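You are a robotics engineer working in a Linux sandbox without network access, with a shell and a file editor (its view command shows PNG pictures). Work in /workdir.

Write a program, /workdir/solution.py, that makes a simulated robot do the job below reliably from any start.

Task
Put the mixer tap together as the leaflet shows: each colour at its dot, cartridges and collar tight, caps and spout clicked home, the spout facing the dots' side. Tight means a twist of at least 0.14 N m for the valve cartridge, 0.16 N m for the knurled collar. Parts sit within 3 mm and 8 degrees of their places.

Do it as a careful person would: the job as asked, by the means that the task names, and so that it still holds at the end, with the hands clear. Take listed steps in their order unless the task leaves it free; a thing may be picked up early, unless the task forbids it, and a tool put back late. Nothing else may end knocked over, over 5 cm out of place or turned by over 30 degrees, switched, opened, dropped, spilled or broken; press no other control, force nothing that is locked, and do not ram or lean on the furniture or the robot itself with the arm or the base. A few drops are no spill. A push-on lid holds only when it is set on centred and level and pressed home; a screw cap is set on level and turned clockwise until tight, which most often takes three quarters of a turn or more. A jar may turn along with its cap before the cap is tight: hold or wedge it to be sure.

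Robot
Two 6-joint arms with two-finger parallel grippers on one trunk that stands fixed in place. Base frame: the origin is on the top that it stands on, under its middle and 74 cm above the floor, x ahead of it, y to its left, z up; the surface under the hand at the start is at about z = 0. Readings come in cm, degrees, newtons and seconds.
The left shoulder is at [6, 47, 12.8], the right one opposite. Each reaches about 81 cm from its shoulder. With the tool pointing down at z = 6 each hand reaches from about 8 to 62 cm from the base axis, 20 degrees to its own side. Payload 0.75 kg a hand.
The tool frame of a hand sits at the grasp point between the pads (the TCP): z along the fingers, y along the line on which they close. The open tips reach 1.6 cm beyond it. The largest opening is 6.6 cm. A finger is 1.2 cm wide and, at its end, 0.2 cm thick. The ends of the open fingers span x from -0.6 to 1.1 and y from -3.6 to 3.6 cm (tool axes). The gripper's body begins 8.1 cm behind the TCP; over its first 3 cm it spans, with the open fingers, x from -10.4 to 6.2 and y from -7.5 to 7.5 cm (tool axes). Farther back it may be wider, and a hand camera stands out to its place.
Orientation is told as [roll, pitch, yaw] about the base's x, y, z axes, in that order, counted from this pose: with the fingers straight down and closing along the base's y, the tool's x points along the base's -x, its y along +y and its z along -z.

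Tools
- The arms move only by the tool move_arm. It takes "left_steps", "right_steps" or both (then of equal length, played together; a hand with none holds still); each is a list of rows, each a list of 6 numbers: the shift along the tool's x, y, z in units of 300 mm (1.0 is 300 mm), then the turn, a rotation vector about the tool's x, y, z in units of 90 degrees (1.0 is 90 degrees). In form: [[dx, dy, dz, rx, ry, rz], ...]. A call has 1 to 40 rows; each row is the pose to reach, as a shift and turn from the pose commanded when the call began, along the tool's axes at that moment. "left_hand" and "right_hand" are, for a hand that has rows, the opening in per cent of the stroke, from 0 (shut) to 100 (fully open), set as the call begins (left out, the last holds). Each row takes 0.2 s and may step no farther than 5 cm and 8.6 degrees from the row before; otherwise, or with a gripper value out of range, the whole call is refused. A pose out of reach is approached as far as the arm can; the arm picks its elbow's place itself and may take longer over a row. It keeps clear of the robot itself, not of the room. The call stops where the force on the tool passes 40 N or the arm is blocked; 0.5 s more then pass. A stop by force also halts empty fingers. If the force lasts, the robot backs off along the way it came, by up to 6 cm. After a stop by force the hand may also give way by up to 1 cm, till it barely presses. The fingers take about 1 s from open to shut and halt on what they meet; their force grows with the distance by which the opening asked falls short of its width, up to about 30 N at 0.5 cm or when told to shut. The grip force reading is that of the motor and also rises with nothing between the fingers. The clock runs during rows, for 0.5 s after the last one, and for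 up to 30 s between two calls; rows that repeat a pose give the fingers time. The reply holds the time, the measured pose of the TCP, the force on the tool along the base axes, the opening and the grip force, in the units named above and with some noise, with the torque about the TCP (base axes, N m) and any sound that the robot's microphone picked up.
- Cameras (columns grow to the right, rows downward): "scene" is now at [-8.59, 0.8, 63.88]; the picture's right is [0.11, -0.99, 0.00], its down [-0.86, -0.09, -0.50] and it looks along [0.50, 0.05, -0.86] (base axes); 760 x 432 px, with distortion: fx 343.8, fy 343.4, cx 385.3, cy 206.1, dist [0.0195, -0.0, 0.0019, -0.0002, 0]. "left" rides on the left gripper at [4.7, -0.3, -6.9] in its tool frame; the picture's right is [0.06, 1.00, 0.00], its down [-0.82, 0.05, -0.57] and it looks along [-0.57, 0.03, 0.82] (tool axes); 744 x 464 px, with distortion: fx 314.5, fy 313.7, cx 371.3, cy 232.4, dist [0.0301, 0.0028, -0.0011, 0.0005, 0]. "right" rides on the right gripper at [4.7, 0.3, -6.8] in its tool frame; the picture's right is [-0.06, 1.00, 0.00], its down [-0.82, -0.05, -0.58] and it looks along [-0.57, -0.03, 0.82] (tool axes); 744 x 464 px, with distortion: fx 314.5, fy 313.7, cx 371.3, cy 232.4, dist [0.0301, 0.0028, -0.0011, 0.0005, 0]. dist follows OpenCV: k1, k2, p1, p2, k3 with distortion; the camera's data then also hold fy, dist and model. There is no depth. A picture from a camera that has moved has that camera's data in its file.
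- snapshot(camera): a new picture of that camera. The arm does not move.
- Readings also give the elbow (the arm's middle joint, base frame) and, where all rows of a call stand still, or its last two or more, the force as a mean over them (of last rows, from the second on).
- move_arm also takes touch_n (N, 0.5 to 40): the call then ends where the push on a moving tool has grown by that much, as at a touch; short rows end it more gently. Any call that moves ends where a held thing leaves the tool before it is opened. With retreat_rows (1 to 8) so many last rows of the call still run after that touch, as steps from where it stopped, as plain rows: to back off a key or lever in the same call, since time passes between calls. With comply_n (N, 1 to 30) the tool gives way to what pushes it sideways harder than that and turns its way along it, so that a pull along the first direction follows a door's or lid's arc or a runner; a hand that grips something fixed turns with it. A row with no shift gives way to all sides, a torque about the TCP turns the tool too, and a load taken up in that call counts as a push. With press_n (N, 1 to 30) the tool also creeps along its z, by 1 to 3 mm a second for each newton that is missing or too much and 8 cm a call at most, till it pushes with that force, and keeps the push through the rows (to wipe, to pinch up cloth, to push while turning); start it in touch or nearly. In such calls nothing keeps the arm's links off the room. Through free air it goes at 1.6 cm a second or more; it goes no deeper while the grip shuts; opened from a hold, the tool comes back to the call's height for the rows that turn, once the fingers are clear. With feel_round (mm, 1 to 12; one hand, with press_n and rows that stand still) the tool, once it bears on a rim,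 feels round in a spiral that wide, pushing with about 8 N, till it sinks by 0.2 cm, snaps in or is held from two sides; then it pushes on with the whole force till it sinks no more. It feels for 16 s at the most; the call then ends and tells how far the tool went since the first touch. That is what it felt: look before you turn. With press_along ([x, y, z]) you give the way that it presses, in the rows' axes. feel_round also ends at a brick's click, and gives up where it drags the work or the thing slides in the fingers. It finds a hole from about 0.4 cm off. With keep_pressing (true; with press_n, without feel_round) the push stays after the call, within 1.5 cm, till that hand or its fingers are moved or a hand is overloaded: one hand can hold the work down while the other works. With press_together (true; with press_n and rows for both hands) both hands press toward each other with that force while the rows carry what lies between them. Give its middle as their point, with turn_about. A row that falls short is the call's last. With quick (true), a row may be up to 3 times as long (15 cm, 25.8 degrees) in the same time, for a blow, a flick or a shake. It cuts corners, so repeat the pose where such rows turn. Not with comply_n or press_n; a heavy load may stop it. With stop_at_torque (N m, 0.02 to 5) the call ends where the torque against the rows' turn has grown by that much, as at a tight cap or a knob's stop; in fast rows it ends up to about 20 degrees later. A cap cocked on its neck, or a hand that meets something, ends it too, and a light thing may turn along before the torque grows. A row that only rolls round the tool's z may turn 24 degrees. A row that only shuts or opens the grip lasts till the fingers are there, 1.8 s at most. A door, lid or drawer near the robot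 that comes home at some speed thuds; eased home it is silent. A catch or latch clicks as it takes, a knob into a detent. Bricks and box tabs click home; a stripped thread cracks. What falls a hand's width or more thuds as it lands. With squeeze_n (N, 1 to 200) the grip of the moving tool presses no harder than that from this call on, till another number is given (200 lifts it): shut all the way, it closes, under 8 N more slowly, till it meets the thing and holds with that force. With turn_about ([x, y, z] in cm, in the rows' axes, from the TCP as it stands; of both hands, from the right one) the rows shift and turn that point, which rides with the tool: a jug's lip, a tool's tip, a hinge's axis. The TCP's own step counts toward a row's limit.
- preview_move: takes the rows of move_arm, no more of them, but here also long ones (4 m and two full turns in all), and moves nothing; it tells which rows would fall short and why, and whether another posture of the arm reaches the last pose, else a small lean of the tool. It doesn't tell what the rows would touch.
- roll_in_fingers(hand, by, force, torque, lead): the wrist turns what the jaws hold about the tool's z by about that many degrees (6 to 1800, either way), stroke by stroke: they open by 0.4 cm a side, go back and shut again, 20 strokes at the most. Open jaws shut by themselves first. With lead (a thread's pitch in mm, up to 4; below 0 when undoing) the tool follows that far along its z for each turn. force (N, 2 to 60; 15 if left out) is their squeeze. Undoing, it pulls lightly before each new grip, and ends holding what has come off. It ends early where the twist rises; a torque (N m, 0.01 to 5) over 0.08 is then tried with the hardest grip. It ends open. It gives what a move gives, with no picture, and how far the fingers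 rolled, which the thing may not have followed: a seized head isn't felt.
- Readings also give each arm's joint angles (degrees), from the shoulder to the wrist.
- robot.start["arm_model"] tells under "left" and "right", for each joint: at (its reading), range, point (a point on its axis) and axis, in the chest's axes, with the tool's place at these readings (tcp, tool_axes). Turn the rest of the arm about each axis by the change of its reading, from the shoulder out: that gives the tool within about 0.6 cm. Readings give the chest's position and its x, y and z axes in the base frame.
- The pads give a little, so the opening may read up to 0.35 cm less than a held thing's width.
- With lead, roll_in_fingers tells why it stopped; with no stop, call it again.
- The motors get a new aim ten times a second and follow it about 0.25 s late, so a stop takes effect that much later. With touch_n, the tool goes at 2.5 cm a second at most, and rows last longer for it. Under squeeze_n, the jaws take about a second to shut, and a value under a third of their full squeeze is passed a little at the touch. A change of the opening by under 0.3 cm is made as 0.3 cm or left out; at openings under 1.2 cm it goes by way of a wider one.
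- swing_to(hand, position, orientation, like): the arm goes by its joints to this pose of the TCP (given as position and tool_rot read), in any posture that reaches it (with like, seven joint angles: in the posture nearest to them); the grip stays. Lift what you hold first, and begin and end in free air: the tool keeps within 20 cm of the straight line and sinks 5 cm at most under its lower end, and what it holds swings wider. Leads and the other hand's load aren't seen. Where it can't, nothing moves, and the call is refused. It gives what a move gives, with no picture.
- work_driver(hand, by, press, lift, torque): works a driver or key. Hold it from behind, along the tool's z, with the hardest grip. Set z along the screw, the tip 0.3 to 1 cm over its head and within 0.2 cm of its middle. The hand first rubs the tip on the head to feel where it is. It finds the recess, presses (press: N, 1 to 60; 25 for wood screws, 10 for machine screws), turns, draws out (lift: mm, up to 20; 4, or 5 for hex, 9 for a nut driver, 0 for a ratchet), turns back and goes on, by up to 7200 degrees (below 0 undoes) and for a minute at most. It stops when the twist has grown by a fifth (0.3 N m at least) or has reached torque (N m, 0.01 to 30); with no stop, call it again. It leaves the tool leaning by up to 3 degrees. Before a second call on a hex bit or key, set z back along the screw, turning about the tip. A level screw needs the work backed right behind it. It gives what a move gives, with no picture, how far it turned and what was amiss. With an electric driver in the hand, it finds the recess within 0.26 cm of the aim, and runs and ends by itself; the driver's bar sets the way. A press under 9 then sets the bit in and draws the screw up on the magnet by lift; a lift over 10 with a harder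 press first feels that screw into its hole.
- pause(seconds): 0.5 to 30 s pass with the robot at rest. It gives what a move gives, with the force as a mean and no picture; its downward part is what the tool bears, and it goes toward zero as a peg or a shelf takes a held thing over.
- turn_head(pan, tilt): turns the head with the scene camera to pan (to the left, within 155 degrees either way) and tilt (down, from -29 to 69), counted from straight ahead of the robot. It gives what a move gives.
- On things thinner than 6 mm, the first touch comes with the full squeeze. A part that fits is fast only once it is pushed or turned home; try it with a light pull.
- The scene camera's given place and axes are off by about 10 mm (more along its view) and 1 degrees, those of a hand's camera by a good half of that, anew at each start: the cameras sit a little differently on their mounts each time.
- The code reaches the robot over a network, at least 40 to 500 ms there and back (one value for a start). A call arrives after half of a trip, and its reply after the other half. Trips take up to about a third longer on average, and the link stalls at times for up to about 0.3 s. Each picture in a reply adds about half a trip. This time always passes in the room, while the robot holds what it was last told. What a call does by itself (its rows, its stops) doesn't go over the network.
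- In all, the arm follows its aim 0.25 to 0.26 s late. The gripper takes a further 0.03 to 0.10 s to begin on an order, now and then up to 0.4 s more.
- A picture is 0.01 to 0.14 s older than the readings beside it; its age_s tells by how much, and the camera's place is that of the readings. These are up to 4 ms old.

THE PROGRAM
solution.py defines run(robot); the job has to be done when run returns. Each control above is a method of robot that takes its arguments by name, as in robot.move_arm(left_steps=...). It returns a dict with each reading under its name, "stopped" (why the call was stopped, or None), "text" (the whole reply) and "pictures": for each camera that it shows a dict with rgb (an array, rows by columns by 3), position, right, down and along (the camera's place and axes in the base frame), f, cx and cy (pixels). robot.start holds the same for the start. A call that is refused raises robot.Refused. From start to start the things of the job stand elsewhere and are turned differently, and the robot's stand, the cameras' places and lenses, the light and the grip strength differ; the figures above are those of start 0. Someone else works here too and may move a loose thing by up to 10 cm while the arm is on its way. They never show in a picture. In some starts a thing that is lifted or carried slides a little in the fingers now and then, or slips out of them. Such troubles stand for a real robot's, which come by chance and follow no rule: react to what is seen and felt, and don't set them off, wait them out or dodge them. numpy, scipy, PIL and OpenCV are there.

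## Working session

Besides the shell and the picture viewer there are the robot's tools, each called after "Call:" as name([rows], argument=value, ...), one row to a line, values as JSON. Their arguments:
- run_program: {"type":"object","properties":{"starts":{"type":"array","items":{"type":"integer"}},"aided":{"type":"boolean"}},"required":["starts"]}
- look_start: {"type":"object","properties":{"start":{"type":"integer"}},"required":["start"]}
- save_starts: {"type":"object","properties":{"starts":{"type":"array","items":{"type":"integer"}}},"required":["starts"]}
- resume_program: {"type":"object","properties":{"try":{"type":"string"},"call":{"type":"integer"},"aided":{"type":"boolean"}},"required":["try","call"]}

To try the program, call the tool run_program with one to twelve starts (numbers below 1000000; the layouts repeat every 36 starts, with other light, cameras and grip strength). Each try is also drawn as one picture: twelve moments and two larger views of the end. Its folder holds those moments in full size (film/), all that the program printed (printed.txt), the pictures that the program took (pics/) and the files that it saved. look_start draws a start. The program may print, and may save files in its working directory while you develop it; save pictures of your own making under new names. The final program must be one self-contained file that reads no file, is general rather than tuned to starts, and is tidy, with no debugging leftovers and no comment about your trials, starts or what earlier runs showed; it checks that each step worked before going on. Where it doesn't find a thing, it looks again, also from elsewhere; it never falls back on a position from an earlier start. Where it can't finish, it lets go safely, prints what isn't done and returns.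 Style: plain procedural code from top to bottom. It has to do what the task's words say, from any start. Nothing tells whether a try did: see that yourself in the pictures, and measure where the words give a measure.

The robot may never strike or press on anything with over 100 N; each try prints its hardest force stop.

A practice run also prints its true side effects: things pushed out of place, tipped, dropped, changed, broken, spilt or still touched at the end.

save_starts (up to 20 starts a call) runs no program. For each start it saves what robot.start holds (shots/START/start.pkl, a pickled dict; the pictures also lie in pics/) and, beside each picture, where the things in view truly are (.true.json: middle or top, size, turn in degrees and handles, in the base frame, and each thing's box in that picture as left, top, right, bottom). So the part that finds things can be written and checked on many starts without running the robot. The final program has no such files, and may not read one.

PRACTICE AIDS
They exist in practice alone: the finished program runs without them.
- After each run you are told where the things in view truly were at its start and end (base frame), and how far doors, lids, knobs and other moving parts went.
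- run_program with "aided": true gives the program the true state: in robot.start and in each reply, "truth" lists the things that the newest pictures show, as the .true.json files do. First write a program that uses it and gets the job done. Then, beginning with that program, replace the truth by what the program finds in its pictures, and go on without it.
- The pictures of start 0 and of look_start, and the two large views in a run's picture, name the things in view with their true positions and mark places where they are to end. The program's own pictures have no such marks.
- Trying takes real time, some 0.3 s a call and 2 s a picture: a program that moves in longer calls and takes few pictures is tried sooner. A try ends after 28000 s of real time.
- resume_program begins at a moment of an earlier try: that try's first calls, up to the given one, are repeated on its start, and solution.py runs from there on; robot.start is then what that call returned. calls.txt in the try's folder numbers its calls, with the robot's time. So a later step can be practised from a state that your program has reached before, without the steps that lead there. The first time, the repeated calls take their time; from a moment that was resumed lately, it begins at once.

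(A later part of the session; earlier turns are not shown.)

```bash
cd /workdir; ls; wc -l src/*; cat build.sh; cat src/f_job.py
```

```text
__pycache__
an.py
ba.py
build.sh
dev.py
exp
fing.py
fing2.py
fr.py
geo.py
kin.py
lg.py
lm.py
meas.py
mkcal.py
pics
plot.py
runs
shots
show_ba.py
showlog.py
solution.py
src
st.sh
start0
t1.py
t10.py
t11.py
t12.py
t13.py
t14.py
t15.py
t16.py
t17.py
t18.py
t19.py
t2.py
t20.py
t21.py
t22.py
t23.py
t24.py
t25.py
t26.py
t27.py
t28.py
t29.py
t3.py
t30.py
t31.py
t32.py
t33.py
t34.py
t35.py
t36.py
t37.py
t38.py
t39.py
t4.py
t40.py
t5.py
t6.py
t7.py
t8.py
t9.py
tmp
tools_mont.py
  120 src/a_base.py
  182 src/b_calib.py
  182 src/c_shapes.py
  217 src/d_find.py
  158 src/e_move.py
  269 src/e_plan.py
  514 src/f_job.py
 1642 total
cd /workdir; cat src/[a-y]_*.py exp/dbg.py $1 > solution.py; python3 -m py_compile solution.py


# ---------------------------------------------------------------- the job

PARKED = (24, 8, 22, 0, 0)
LOOKOUTS = [PARKED, (33, 20, 20, -30, 15), (44, 15, 23, 0, -5), (42, 40, 22, 10, -10), (44, 60, 21, -10, 0),
            (38, 68, 20, -40, -10), (38, 55, 20, -100, -10), (32, 30, 20, -120, 0), (30, 45, 21, -50, 25),
            (28, 40, 20, 50, -25), (36, 64, 20, 65, 10), (27, 62, 20, 150, 0), (36, 10, 20, 150, -10)]
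WAYPOINTS = [(40, 55, 17, 0, 0), (36, 25, 19, 0, 0)]
WORKING_HEADING, HOVER, LIFT, ENTRY, RELAY_COST = 45, 5.0, 3.0, 1.4, 4.0

# For each part: the fingertips' height over its foot, its width there and the squeeze; then the heights of its foot
# as it passes each rim of what it goes onto, as it is let go, and at home.
PARTS = {name: dict(zip(('tip', 'width', 'squeeze', 'rims', 'release', 'home'), values)) for name, values in {
    'seat seal': (0.45, 1.8, 5, [6.4], 5.97, 4.4),
    'red cartridge': (1.35, 2.7, 20, [6.4], 5.75, 5.7), 'blue cartridge': (1.35, 2.7, 20, [6.4], 5.75, 5.7),
    'base ring': (0.27, 4.6, 10, [11.0, 7.6, 6.4], 4.6, 4.4), 'shroud': (2.0, 4.0, 26, [11.0, 8.0, 6.4], 5.4, 5.2),
    'handle': (0.9, 2.2, 26, [11.0], 8.75, 8.6),
    'red cap': (0.3, 1.8, 28, [11.0], 10.45, 10.4), 'blue cap': (0.3, 1.8, 28, [11.0], 10.45, 10.4),
    'strainer': (0.45, 2.5, 10, [7.4], 6.97, 4.4), 'bush': (0.9, 2.5, 15, [7.4], 6.65, 5.2),
    'spout seal': (0.45, 2.5, 2.5, [7.4], 7.1, 6.6), 'collar': (0.6, 4.4, 15, [7.4], 6.75, 6.7),
    'spout': (0, 1.8, 30, [7.8], 5.6, 5.4)}.items()}
DROOP = frame(p=2.6 * UP) @ frame(turn(1, 5)) @ frame(p=-2.6 * UP)  # how the loose spout leans in the collar
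SLIPS = np.stack(np.meshgrid(np.arange(-10, 11), [0], np.arange(-10, 11), indexing='ij'), -1)[:, 0] / 10
PECKS = 0.075 * np.sqrt(np.arange(22))[:, None] * turn(2, 137.5 * np.arange(22))[..., 0]  # a spiral of places to try
LEAFLET = [('seat seal', 'red'), ('seat seal', 'blue'), ('red cartridge', 'red'), ('blue cartridge', 'blue'),
           ('base ring', 'red'), ('base ring', 'blue'), ('shroud', 'red'), ('shroud', 'blue'),
           ('handle', 'red'), ('handle', 'blue'), ('red cap', 'red'), ('blue cap', 'blue'),
           ('strainer', 'middle'), ('bush', 'middle'), ('spout seal', 'middle'), ('collar', 'middle'), ('spout', 'middle')]


def begin(robot):
    for hand in SIDE:
        mount = np.linalg.inv(read_tool(hand, robot.start)) @ stated_pose(robot.start['pictures'][hand])
        ARM[hand] = {'base': np.eye(4), 'offset': np.zeros(6), 'tips': frame(p=[0.38, 0, 1.6]),
                     'stated mount': mount, 'mount': mount, 'load': None}
        take_readings(hand, robot.start)
        anchor(robot, hand)
        follow(robot, hand, sweep(ARM[hand]['q'], aloft(hand, *PARKED)))


def tour(hand):
    """Joint angles from which a hand's camera sees the whole table: the lookouts, and halfway to each."""
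    corners = np.array([aloft(hand, *lookout) for lookout in LOOKOUTS + [PARKED]])
    return np.stack([(corners[:-1] + corners[1:]) / 2, corners[1:]], 1).reshape(-1, 6)


def survey(robot):
    """Find the tap and its parts in pictures by both hands; if something is missing, again from twice as many places."""
    for step in (2, 1):
        views = []
        for hand in SIDE:
            for q in tour(hand)[step - 1::step]:
                follow(robot, hand, sweep(ARM[hand]['q'], q))
                views.append(look(robot, hand))
        WORLD.clear()
        calibrate(views)
        find_tap(views)
        if 'tap' in WORLD:
            find_rack(views)
            WORLD['things'] = find_things(views, [name for name, _ in LEAFLET])
            note('survey', len(WORLD['things']), [(t['name'], '%.2f' % t['score']) for t in WORLD['things'][-4:]], DEBUG['tap'][0], DEBUG['rack'])  # DEBUG
            if len(WORLD['things']) == len(LEAFLET):
                break


def travel(robot, hand, goal):
    """Go through free air to the joint angles, with the other arm parked."""
    for other in SIDE:
        if other != hand and np.abs(ARM[other]['q'] - aloft(other, *PARKED)).max() > 3:
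            go(robot, other, aloft(other, *PARKED), anyhow=True)
    return go(robot, hand, goal)


def go(robot, hand, goal, anyhow=False):
    arm, load = ARM[hand], ARM[hand]['load']
    if arm['adrift']:
        anchor(robot, hand)
    points = carry(load['held'], filling(SHAPES[load['name']], 0.8)) if load else np.zeros((0, 3))
    corners, free = route(hand, goal, arm['width'], obstacles(load), points)
    note('  route', hand, len(corners), 'lack %.1f gap %.1f' % DEBUG['lack'], np.array([tips(hand, q)[2, 3] for q in corners]))  # DEBUG
    if not free and not anyhow:
        return False
    for corner in corners:
        if np.abs(corner - arm['q']).max() > 0.8 and not follow(robot, hand, sweep(arm['q'], corner)):
            return False
    return True


def measure_seats(robot):
    """Where each arm finds each boss that it can work on: by a look from close by, turned as it will work there,
    and by a touch on its rim."""
    WORLD['seats'] = {}
    for hand in SIDE:
        for boss, y in sorted(WORLD['bosses'].items(), key=lambda item: SIDE[hand] * item[1]):
            shape, seat = SHAPES[boss + ' boss'], WORLD['tap'] @ frame(p=[0, y, 0])
            rim = tip_frame(shape[0]['T'][:3, 3] + shape[0]['height'] * UP, SIDE[hand] * WORKING_HEADING)
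            if not np.isfinite(strain(hand, shifted(seat @ rim, np.outer([0, 2.2, 4.5], UP))).max()):
                continue
            jaws(robot, hand, 4.6)
            travel(robot, hand, joints_for(hand, backed(seat @ rim, 2.2)))
            view = look(robot, hand)
            log('seat', view, boss=boss)  # DEBUG
            seat, score = fit(shape, seat, [view], sliding(1.2), 0.12)
            note('seat', hand, boss, (seat - WORLD['tap'] @ frame(p=[0, y, 0]))[:3, 3], '%.2f' % score)  # DEBUG
            if score > 0.15:
                jaws(robot, hand, 2 * shape[0]['hole'] + 0.2)
                settle(robot, hand, backed(seat @ rim, 0.7), 0.1)
                height = feel_height(robot, hand, seat @ rim)
                WORLD['seats'][hand, boss] = fit(shape, shifted(seat, height * UP), [view], sliding(0.4), 0.1, rounds=4)[0]
                slide(robot, hand, backed(tips(hand), 3))


def locate(thing, view, reach):
    """Measure a thing from close by. Returns whether it is still there, and lies much as it did."""
    name, upright = thing['name'], thing['pose'][2, 2] > 0.7
    shape, typical = SHAPES[name], TYPICAL_LIKENESS[name]
    turns = 8 * reach * (name in ('handle', 'spout') or not upright)
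    spans = np.array(sliding(reach, turns), float)
    if name == 'spout':
        spans[:2, :3] = thing['pose'][:3, :2].T * [[0.3 * reach], [reach]] * [1, 1, 0]
    pose, score = fit(shape, thing['pose'], [view], spans, 0.12, rounds=3)
    note('  locate', (pose - thing['pose'])[:3, 3], '%.2f' % score)  # DEBUG
    log('locate', view, name=name, pose=pose)  # DEBUG
    if score < 0.9 * typical and name != 'spout' and pose[2, 3] < 4:
        other, better = recognise(name, middle_of(name, pose) * [1, 1, 0], [view], 2)
        if better > max(1.2 * score, 0.75 * typical):
            note('  lies otherwise', (other - thing['pose'])[:3, 3], '%.2f' % better)  # DEBUG
            thing.update(pose=other, lost=False)
            return False
    thing['lost'] = score < (0.3 if thing.get('sought') else 0.5) * typical
    if not thing['lost']:
        thing['pose'] = pose
    return not thing['lost']


def likeness_in_hand(robot, hand):
    """How well a new picture shows the load at each shift along the pads."""
    load, view = ARM[hand]['load'], look(robot, hand)
    squash = np.diag([1, (ARM[hand]['width'] + 0.1) / PARTS['spout seal']['width'] if load['name'] == 'spout seal' else 1, 1, 1])
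    scores = likeness(SHAPES[load['name']], tips(hand) @ shifted(squash @ load['gripped'], SLIPS.reshape(-1, 3)), [view], (), 0.15)
    log('held', view, name=load['name'], pose=tips(hand) @ load['gripped'])  # DEBUG
    return np.maximum(scores / max(scores.max(), 0.25) - 0.3, 0).reshape(SLIPS.shape[:2])


def check_load(robot, hand):
    """Measure how far the load has slid in the fingers, by how it looks now and how it looked when it was gripped."""
    load = ARM[hand]['load']
    match = cv2.filter2D(likeness_in_hand(robot, hand), -1, load['first look'], borderType=cv2.BORDER_CONSTANT)
    slip = SLIPS.reshape(-1, 3)[((match + 0.3) * np.exp(-np.abs(SLIPS) @ [0.3, 0, 0.1])).argmax()]
    note('  in hand', slip, '%.2f' % (match.max() / (1e-9 + (load['first look'] ** 2).sum())), 'w', ARM[hand]['width'], truth_of(robot, hand, load, False))  # DEBUG
    load['held'] = shifted(load['gripped'], slip)


def sight_spigot(robot, hand, seat):
    """Measure with the other hand's camera how the held spout's spigot hangs over the collar. Returns whether both are seen."""
    load, watcher, views = ARM[hand]['load'], next(other for other in SIDE if other != hand), []
    resting, collar = load['pose'], shifted(seat, (PARTS['collar']['home'] - 0.5) * UP)
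    load['pose'] = tips(hand) @ load['held']
    jaws(robot, watcher, FULL_OPENING)
    for q in viewpoints(watcher, seat[:3, 3] + 8.6 * UP):
        if go(robot, watcher, q):
            views.append(look(robot, watcher))
    pose, load['pose'] = load['pose'], resting
    if not views:
        return False
    hanging = moved(SHAPES['spigot'], frame(p=-arch(75)))
    top = fit(hanging, pose @ frame(p=arch(75)), views, np.diag([0, 0, 1.6, 10, 10, 0])[2:5], 0.2, rounds=1)[0]
    spigot, score = fit(SHAPES['spigot'], top @ frame(p=-arch(75)), views, np.diag([0.3, 0.3, 0.3, 2.4, 2.4, 0])[:5], 0.15, rounds=4)
    seen, also = fit(SHAPES['collar'], collar, views, sliding(0.8) + [[0, 0, 0.4, 0, 0, 0]], 0.12, moved(SHAPES['spigot'], spigot), 4)
    note('  spigot', (spigot - pose)[:3, 3], 'tilt', np.degrees(spigot[:2, 2]), '%.2f' % score, 'collar', (seen - collar)[:3, 3], '%.2f' % also, 'w', ARM[hand]['width'])  # DEBUG
    for view in views:  # DEBUG
        log('watch', view, name='spigot', pose=spigot)  # DEBUG
        log('watch', view, name='collar', pose=seen)  # DEBUG
    load['held'] = np.linalg.inv(tips(hand)) @ shifted(spigot, (collar - seen)[:3, 3])
    return min(score, also) > 0.12


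def level_with_table(robot, hand, thing, view):
    """Touch the table beside a thing, if there is room, and measure the thing anew at that height."""
    grip = thing['pose'] @ ARM[hand]['grip']['T']
    touching = shifted(grip, (thing['pose'][2, 3] - grip[2, 3] + 0.55 * abs(grip[2, 0])) * UP)
    if gaps(hand, joints_for(hand, touching), ARM[hand]['width'], obstacles(thing)) > 0.15:
        thing['pose'] = shifted(thing['pose'], feel_height(robot, hand, touching) * UP)
        locate(thing, view, 0.4)
        settle(robot, hand, backed(thing['pose'] @ ARM[hand]['grip']['T'], 0.4), 0.1)


def grasp(robot, thing, move):
    """Go to the thing and close the fingers on it. Returns whether they hold it."""
    hand, grip, squeeze = move['hand'], move['grip'], PARTS[thing['name']]['squeeze']
    thing['pose'], ARM[hand]['grip'] = thing['pose'] @ move['turn'], grip
    jaws(robot, hand, grip['opening'])
    if not travel(robot, hand, joints_for(hand, backed(thing['pose'] @ grip['T'], HOVER))):
        return False
    for reach, back in ((1.5, 2.2), (0.4, 0.7)):
        view = look(robot, hand)
        if not locate(thing, view, reach) or not settle(robot, hand, backed(thing['pose'] @ grip['T'], back), 0.1 * back + 0.03):
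            return False
    if grip['rank'] == 0 and move['place'] is None and thing['name'] != 'spout':
        level_with_table(robot, hand, thing, view)
    if abs(lower(robot, hand, thing['pose'] @ grip['T'])) > 0.22:
        return False
    note('  at', (np.linalg.inv(thing['pose'] @ grip['T']) @ tips(hand))[:3, 3])  # DEBUG
    jaws(robot, hand, 0, squeeze)
    note('  shut', ARM[hand]['width'])  # DEBUG
    if not -0.5 - 0.9 * (thing['name'] == 'spout seal') < ARM[hand]['width'] - grip['width'] < 0.3:
        return False
    held = np.linalg.inv(tips(hand)) @ thing['pose']
    held[1, 3] -= (held @ grip['T'])[1, 3]
    thing.update(held=held, gripped=held, width=ARM[hand]['width'], failed=[], sought=False)
    ARM[hand]['load'] = thing
    thing['first look'] = likeness_in_hand(robot, hand)
    return True


def let_go(robot, hand, back):
    """Open the fingers a little and draw back along them."""
    ARM[hand]['load'], grip = None, ARM[hand]['grip']
    relax(robot, hand)
    jaws(robot, hand, max(ARM[hand]['width'] + 0.6, min(grip['width'] + 0.9, grip['opening'])))
    slide(robot, hand, backed(tips(hand), back))


def set_down(robot, hand, place):
    load = ARM[hand]['load']
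    if travel(robot, hand, joints_for(hand, shifted(place, LIFT * UP) @ np.linalg.inv(load['held']))):
        check_load(robot, hand)
        if settle(robot, hand, shifted(place, (0.7 + 2.3 * (load['name'] == 'spout')) * UP) @ np.linalg.inv(load['held']), 0.12):
            lower(robot, hand, place @ np.linalg.inv(load['held']))
    if ARM[hand]['load']:
        load['pose'] = place
    let_go(robot, hand, HOVER)


def press_home(robot, hand):
    """Push straight down, step by step, till it clicks."""
    arm, start, drift = ARM[hand], tips(hand), np.zeros(3)
    for depth in np.arange(0.5, 4.2, 0.4):
        if clicked() or arm['force'][2] > 30:
            break
        q = joints_for(hand, shifted(start, -depth * UP - drift))
        drive(robot, hand, [q + leads(hand, q)[0]] * 2)
        drift += (tips(hand) - start)[:3, 3] * [0.7, 0.7, 0]
        note('  press', '%.1f' % depth, (tips(hand) - start)[:3, 3], arm['force'], arm['torque'])  # DEBUG
    relax(robot, hand)


def work_down(robot, hand, seat):
    """Lower the load onto a boss, feeling for the way past each rim. Returns whether it got down to where it is let go."""
    load = ARM[hand]['load']
    part = PARTS[load['name']]

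    def at(height, offset=0):
        return shifted(seat, height * UP + offset) @ np.linalg.inv(load['held'])
    seat = inject(seat, load)  # DEBUG
    for rim in part['rims']:
        for attempt, offset in enumerate(PECKS):
            if attempt or rim == part['rims'][0]:
                if not slide(robot, hand, at(rim + 1.2)):
                    return False
                if load['name'] != 'spout':
                    check_load(robot, hand)
                elif not sight_spigot(robot, hand, seat):
                    return False
            release = part['release'] + max(part['tip'] - (at(0) - seat)[2, 3], 0)  # the fingertips go no lower than planned
            depth = max(rim - 0.55, release)
            if depth > rim - 0.15 or not settle(robot, hand, at(rim + 0.35, offset), 0.05):
                return False
            above = (tips(hand) - at(rim + 0.35, offset))[:3, 3]  # DEBUG
            short = lower(robot, hand, at(depth, offset))
            note('  down %.2f' % depth, offset[:2], above, (tips(hand) - at(depth, offset))[:3, 3], ARM[hand]['force'], *DEBUG['shorts'])  # DEBUG
            if short < 0.2 + 0.01 * attempt:
                break
        else:
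            return False
        seat = shifted(seat, (tips(hand) - at(depth))[:3, 3] * [1, 1, 0])
    if depth > release:
        lower(robot, hand, at(release))
        note('  down', (tips(hand) - at(release))[:3, 3], ARM[hand]['force'], *DEBUG['shorts'])  # DEBUG
    if ARM[hand]['load'] and load['name'] != 'spout':  # DEBUG
        log('last', look(robot, hand), name=load['name'], pose=tips(hand) @ load['held'])  # DEBUG
        note('  last', truth_of(robot, hand, load, False))  # DEBUG
    return ARM[hand]['load'] is load


def insert(robot, hand, boss, angle):
    """Bring the load down onto its boss and let it go there. If it won't go down, lift it off again."""
    load = ARM[hand]['load']
    part, seat = PARTS[load['name']], WORLD['seats'].get((hand, boss), WORLD['tap']) @ yawed(angle)
    entry = shifted(seat, (part['rims'][0] + ENTRY) * UP) @ np.linalg.inv(load['held'])
    if not travel(robot, hand, joints_for(hand, entry)):
        return False
    if not work_down(robot, hand, seat):
        slide(robot, hand, shifted(tips(hand), (entry - tips(hand))[2, 3] * UP))
        return False
    let_go(robot, hand, max(part['rims'][0] + ENTRY - part['release'], 3))
    load['pose'] = shifted(seat, part['home'] * UP)
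    log('placed', look(robot, hand), name=load['name'], pose=load['pose'], boss=boss)  # DEBUG
    note('  placed', truth_of(robot, hand, load, False))  # DEBUG
    return True


def over(hand, thing, height):
    """The fingertips' frame, pointing straight down, at a height over the foot of a thing."""
    return tip_frame(thing['pose'][:3, 3] + height * UP, heading_of(tips(hand)) + 180)


def tamp(robot, hand, seal):
    """Push a seal down flat in its bore with the fingertips."""
    top = over(hand, seal, 0.75)
    jaws(robot, hand, 1.85 * (seal['name'] == 'spout seal'), 10)
    if settle(robot, hand, backed(top, 1.8), 0.06):
        lower(robot, hand, top)
        note('  tamp', (tips(hand) - top)[:3, 3], ARM[hand]['force'], ARM[hand]['width'], *DEBUG['shorts'])  # DEBUG
    slide(robot, hand, backed(top, 4.5))
    jaws(robot, hand, 3.5)


def in_place(robot, hand, thing, boss):
    """Whether pictures from two sides show a thing at home. If not, note that it is caught higher up, or gone."""
    name, views = thing['name'], [look(robot, hand)]
    slide(robot, hand, tips(hand) @ yawed(-80 * SIDE[hand]))
    views.append(look(robot, hand))
    others = [s for other in WORLD['things'] if other.get('fitted') for s in moved(SHAPES[other['name']], other['pose'])]
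    others += moved(SHAPES[boss + ' boss'], WORLD['seats'][hand, boss])
    turns = 8 * (name == 'handle')
    home = fit(SHAPES[name], thing['pose'], views, sliding(0.3, turns) + [[0, 0, 0.3, 0, 0, 0]], 0.15, others)[1]
    pose, caught = fit(SHAPES[name], shifted(thing['pose'], 2.5 * UP), views, sliding(0.6, turns) + [[0, 0, 1.7, 0, 0, 0]], 0.2, others, 2)
    note('  in place %.2f caught %.2f' % (home, caught), (pose - thing['pose'])[:3, 3], truth_of(robot, hand, thing, False))  # DEBUG
    for view in views:  # DEBUG
        log('in place', view, name=name, pose=thing['pose'], boss=boss, others=others)  # DEBUG
    if caught > max(1.1 * home, 0.9 * TYPICAL_LIKENESS[name]):
        thing['pose'] = pose
        return False
    return home > 0.4 * TYPICAL_LIKENESS[name] or not search(robot, thing, gone=False)


def click_cap(robot, hand, cap):
    """Press a cap home with the tips of the shut fingers. Returns whether it has clicked."""
    if not clicked():
        top = over(hand, cap, 1.2)
        jaws(robot, hand, 0, 10)
        if settle(robot, hand, backed(top, 0.5), 0.08) and slide(robot, hand, top, 0.3):
            press_home(robot, hand)
        slide(robot, hand, backed(top, 2.5))
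    log('pressed', look(robot, hand), name=cap['name'], pose=cap['pose'])  # DEBUG
    note('  placed', truth_of(robot, hand, cap, False))  # DEBUG
    return clicked()


def tighten(robot, hand, thing, boss):
    """Screw a thing down by quarter turns of the wrist, till the twist shows in two grips running that it is tight."""
    arm, seat, part = ARM[hand], WORLD['seats'][hand, boss], PARTS[thing['name']]
    heading = heading_of(seat) + SIDE[hand] * 90 + 45
    hold = tip_frame(seat[:3, 3] + 6.9 * UP, heading) @ frame(p=arm['tips'][:3, 3] * [1, 1, 0])
    roll, turned, tight = np.eye(6)[5] * SIDE[hand], 0, 0
    jaws(robot, hand, part['width'] + 0.9)
    travel(robot, hand, joints_for(hand, backed(hold, 3.5)))
    settle(robot, hand, backed(hold, 2), 0.1)
    twists = []  # DEBUG
    while turned < 1800 and tight < 2:
        settle(robot, hand, hold, 0.15)
        jaws(robot, hand, 0, 19 if thing['name'] == 'collar' else 25)
        twists.append('w%.2f z%.2f' % (arm['width'], tips(hand)[2, 3] - hold[2, 3]))  # DEBUG
        start, step = arm['command'], 90 if turned < 900 else 15 if tight else 30
        for angle in range(step, 91, step):
            drive(robot, hand, [start + angle * roll] * 2)
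            turned, twist = turned + step, arm['torque'][2]
            twists.append('%.2f' % twist)  # DEBUG
            if twist >= 0.25:
                break
        tight = (tight + 1) * (twist >= 0.25)
        drive(robot, hand, [arm['command'] - 15 * max(twist - 0.05, 0) * roll])
        jaws(robot, hand, part['width'] + 0.8)
        drive(robot, hand, [start])
    slide(robot, hand, backed(tips(hand), 4.5))
    thing['pose'] = shifted(thing['pose'], -0.5 * (tight == 2) * UP)
    note('  screwed', turned, ' '.join(twists))  # DEBUG
    log('screwed', look(robot, hand), name=thing['name'], pose=thing['pose'], boss=boss)  # DEBUG
    note('  placed', truth_of(robot, hand, thing, False))  # DEBUG
    return tight == 2 and turned > 500


def finish_spout(robot, spout):
    """Turn the spout toward the dots, in as many grips as that takes, and then click it home."""
    def askew():
        return wrap(heading_of(WORLD['tap']) + 180 - heading_of(spout['pose']))
    spout['pose'] = spout['pose'] @ DROOP
    for _ in range(8):
        move = plan_swivel(spout, askew())
        if move is None:
            break
        hand, last, home = move['hand'], move['angle'] == askew(), False
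        note('swivel', hand, '%.0f of %.0f' % (move['angle'], askew()), 'cost %.1f' % move['cost'], describe(spout['pose'] @ move['grip']['T']))  # DEBUG
        if grasp(robot, spout, move):
            ARM[hand]['load'], angle = None, askew() if last else move['angle']
            axis = WORLD['seats'].get((hand, 'middle'), WORLD['tap'])
            turns = axis @ yawed(np.linspace(0, angle, int(abs(angle) / 2.5) + 2)) @ np.linalg.inv(axis)
            start = tips(hand)  # DEBUG
            follow(robot, hand, joints_for(hand, turns @ tips(hand)))
            note('  turned %.1f' % angle, (tips(hand) - turns[-1] @ start)[:3, 3], ARM[hand]['force'])  # DEBUG
            spout['pose'] = turns[-1] @ spout['pose']
            if last and abs(angle) < 5:
                settle(robot, hand, spout['pose'] @ np.linalg.inv(DROOP) @ np.linalg.inv(spout['pose']) @ tips(hand), 0.1)
                spy(robot, hand, 'straight', spout)  # DEBUG
                press_home(robot, hand)
                home = clicked()
                spout['pose'] = spout['pose'] @ np.linalg.inv(DROOP) if home else spout['pose']
        elif spout['lost']:
            break
        let_go(robot, hand, HOVER)
        found = locate(spout, look(robot, hand), 0.8)
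        spy(robot, hand, 'released', spout)  # DEBUG
        note('  placed', truth_of(robot, hand, spout, False), 'askew %.1f' % askew())  # DEBUG
        if home:
            return found and clicked() and abs(askew()) < 7
    return False


def search(robot, thing, gone=True):
    """Look for a thing round its last place; if it is known to be gone from there, then farther off and less choosily."""
    others = [other for other in WORLD['things'] if other is not thing]
    spot, views = thing['pose'][:3, 3] * [1, 1, 0], []

    def off_sight(choice):
        camera = flange(choice[0], choice[1]) @ ARM[choice[0]]['mount']
        sight = spot - camera[:3, 3]
        return length(sight) * (3 - 2 * sight @ camera[:3, 2] / length(sight))
    choices = sorted([(hand, q) for hand in SIDE for q in tour(hand)], key=off_sight)
    for group, radius in ((choices[:6], 14), (choices[6:14], 25), (choices[14::2], 200))[:3 if gone else 1]:
        for hand, q in sorted(group, key=lambda choice: (choice[0], choice[1][5])):
            travel(robot, hand, q)
            views.append(look(robot, hand))
            log('search', views[-1], name=thing['name'], pose=thing['pose'])  # DEBUG
        found = find_things(views, [thing['name']], others, length(TABLE - spot) < radius, standards=(0.75, 0.45)[:1 + gone])
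        if found:
            note('  found again', (found[0]['pose'] - thing['pose'])[:3, 3])  # DEBUG
            thing.update(pose=found[0]['pose'], lost=False, sought=True)
            return True
    return False


def secure(robot, hand, thing, boss):
    """Finish the fitting of a thing that has been let go on its boss. Returns whether it then sits as it should."""
    name = thing['name']
    if name == 'spout':
        return finish_spout(robot, thing)
    if 'cap' in name:
        return click_cap(robot, hand, thing)
    if 'cartridge' in name or name == 'collar':
        return tighten(robot, hand, thing, boss)
    if 'seal' in name:
        tamp(robot, hand, thing)
    return in_place(robot, hand, thing, boss)


def install(robot, name, boss):
    """Fetch a part, by way of other places on the table if need be, and fit it. Returns whether that worked."""
    loose = [thing for thing in WORLD['things'] if thing['name'] == name and not thing.get('fitted')]
    if not loose:
        loose = [{'name': name, 'pose': WORLD['tap'], 'lost': True}]
        WORLD['things'] += loose
    thing = max(loose, key=lambda thing: (np.linalg.inv(WORLD['tap']) @ thing['pose'])[1, 3] * WORLD['bosses'][boss])
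    SOUNDS.clear()
    for _ in range(14):
        if thing.get('lost') and not search(robot, thing):
            return False
        move = plan(thing, boss)
        if move is None:
            return False
        hand = move['hand']
        note(name, boss, hand, thing['pose'][:2, 3], 'cost %.1f' % move['cost'], describe(thing['pose'] @ move['turn'] @ move['grip']['T']), 'w', move['grip']['width'], '' if move['place'] is None else ('relay', move['place'][:3, 3]))  # DEBUG
        if not grasp(robot, thing, move):
            note('  FAILED', tips(hand)[:3, 3], truth_of(robot, hand, thing))  # DEBUG
            if not thing.get('lost'):
                thing['failed'] = thing.get('failed', []) + [(hand, thing['pose'] @ move['grip']['T'])]
                let_go(robot, hand, 3)
            continue
        spy(robot, hand, 'gripped')  # DEBUG
        if name == 'spout':  # it is heavy: till it has been measured, reckon that it hangs lower
            thing['held'] = thing['held'] @ frame(p=-UP)
        lifted = slide(robot, hand, shifted(tips(hand), (LIFT + 1.7 * (name == 'spout')) * UP))
        spy(robot, hand, 'lifted')  # DEBUG
        if lifted and move['place'] is None and insert(robot, hand, boss, move['angle']):
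            thing['fitted'] = secure(robot, hand, thing, boss)
            if thing['fitted'] or name == 'spout':
                return thing['fitted']
        if ARM[hand]['load']:
            set_down(robot, hand, thing['pose'] if move['place'] is None else move['place'])
    return False


def run(robot):
    begin(robot)
    survey(robot)
    if 'tap' not in WORLD:
        print('Not done: the tap body was not found, so no part is fitted.')
        return
    furnish()
    measure_seats(robot)
    checkpoint(robot, 0)  # DEBUG
    work(robot, 0)  # DEBUG


def work(robot, first):
    for step, (name, boss) in list(enumerate(LEAFLET))[first:]:
        if not install(robot, name, boss):
            print('Not done, from this step on:', name, 'at the', boss, 'boss')
            checkpoint(robot, 99)  # DEBUG
            break
        checkpoint(robot, step + 1)  # DEBUG
    for hand in SIDE:
        go(robot, hand, aloft(hand, *PARKED), anyhow=True)
```

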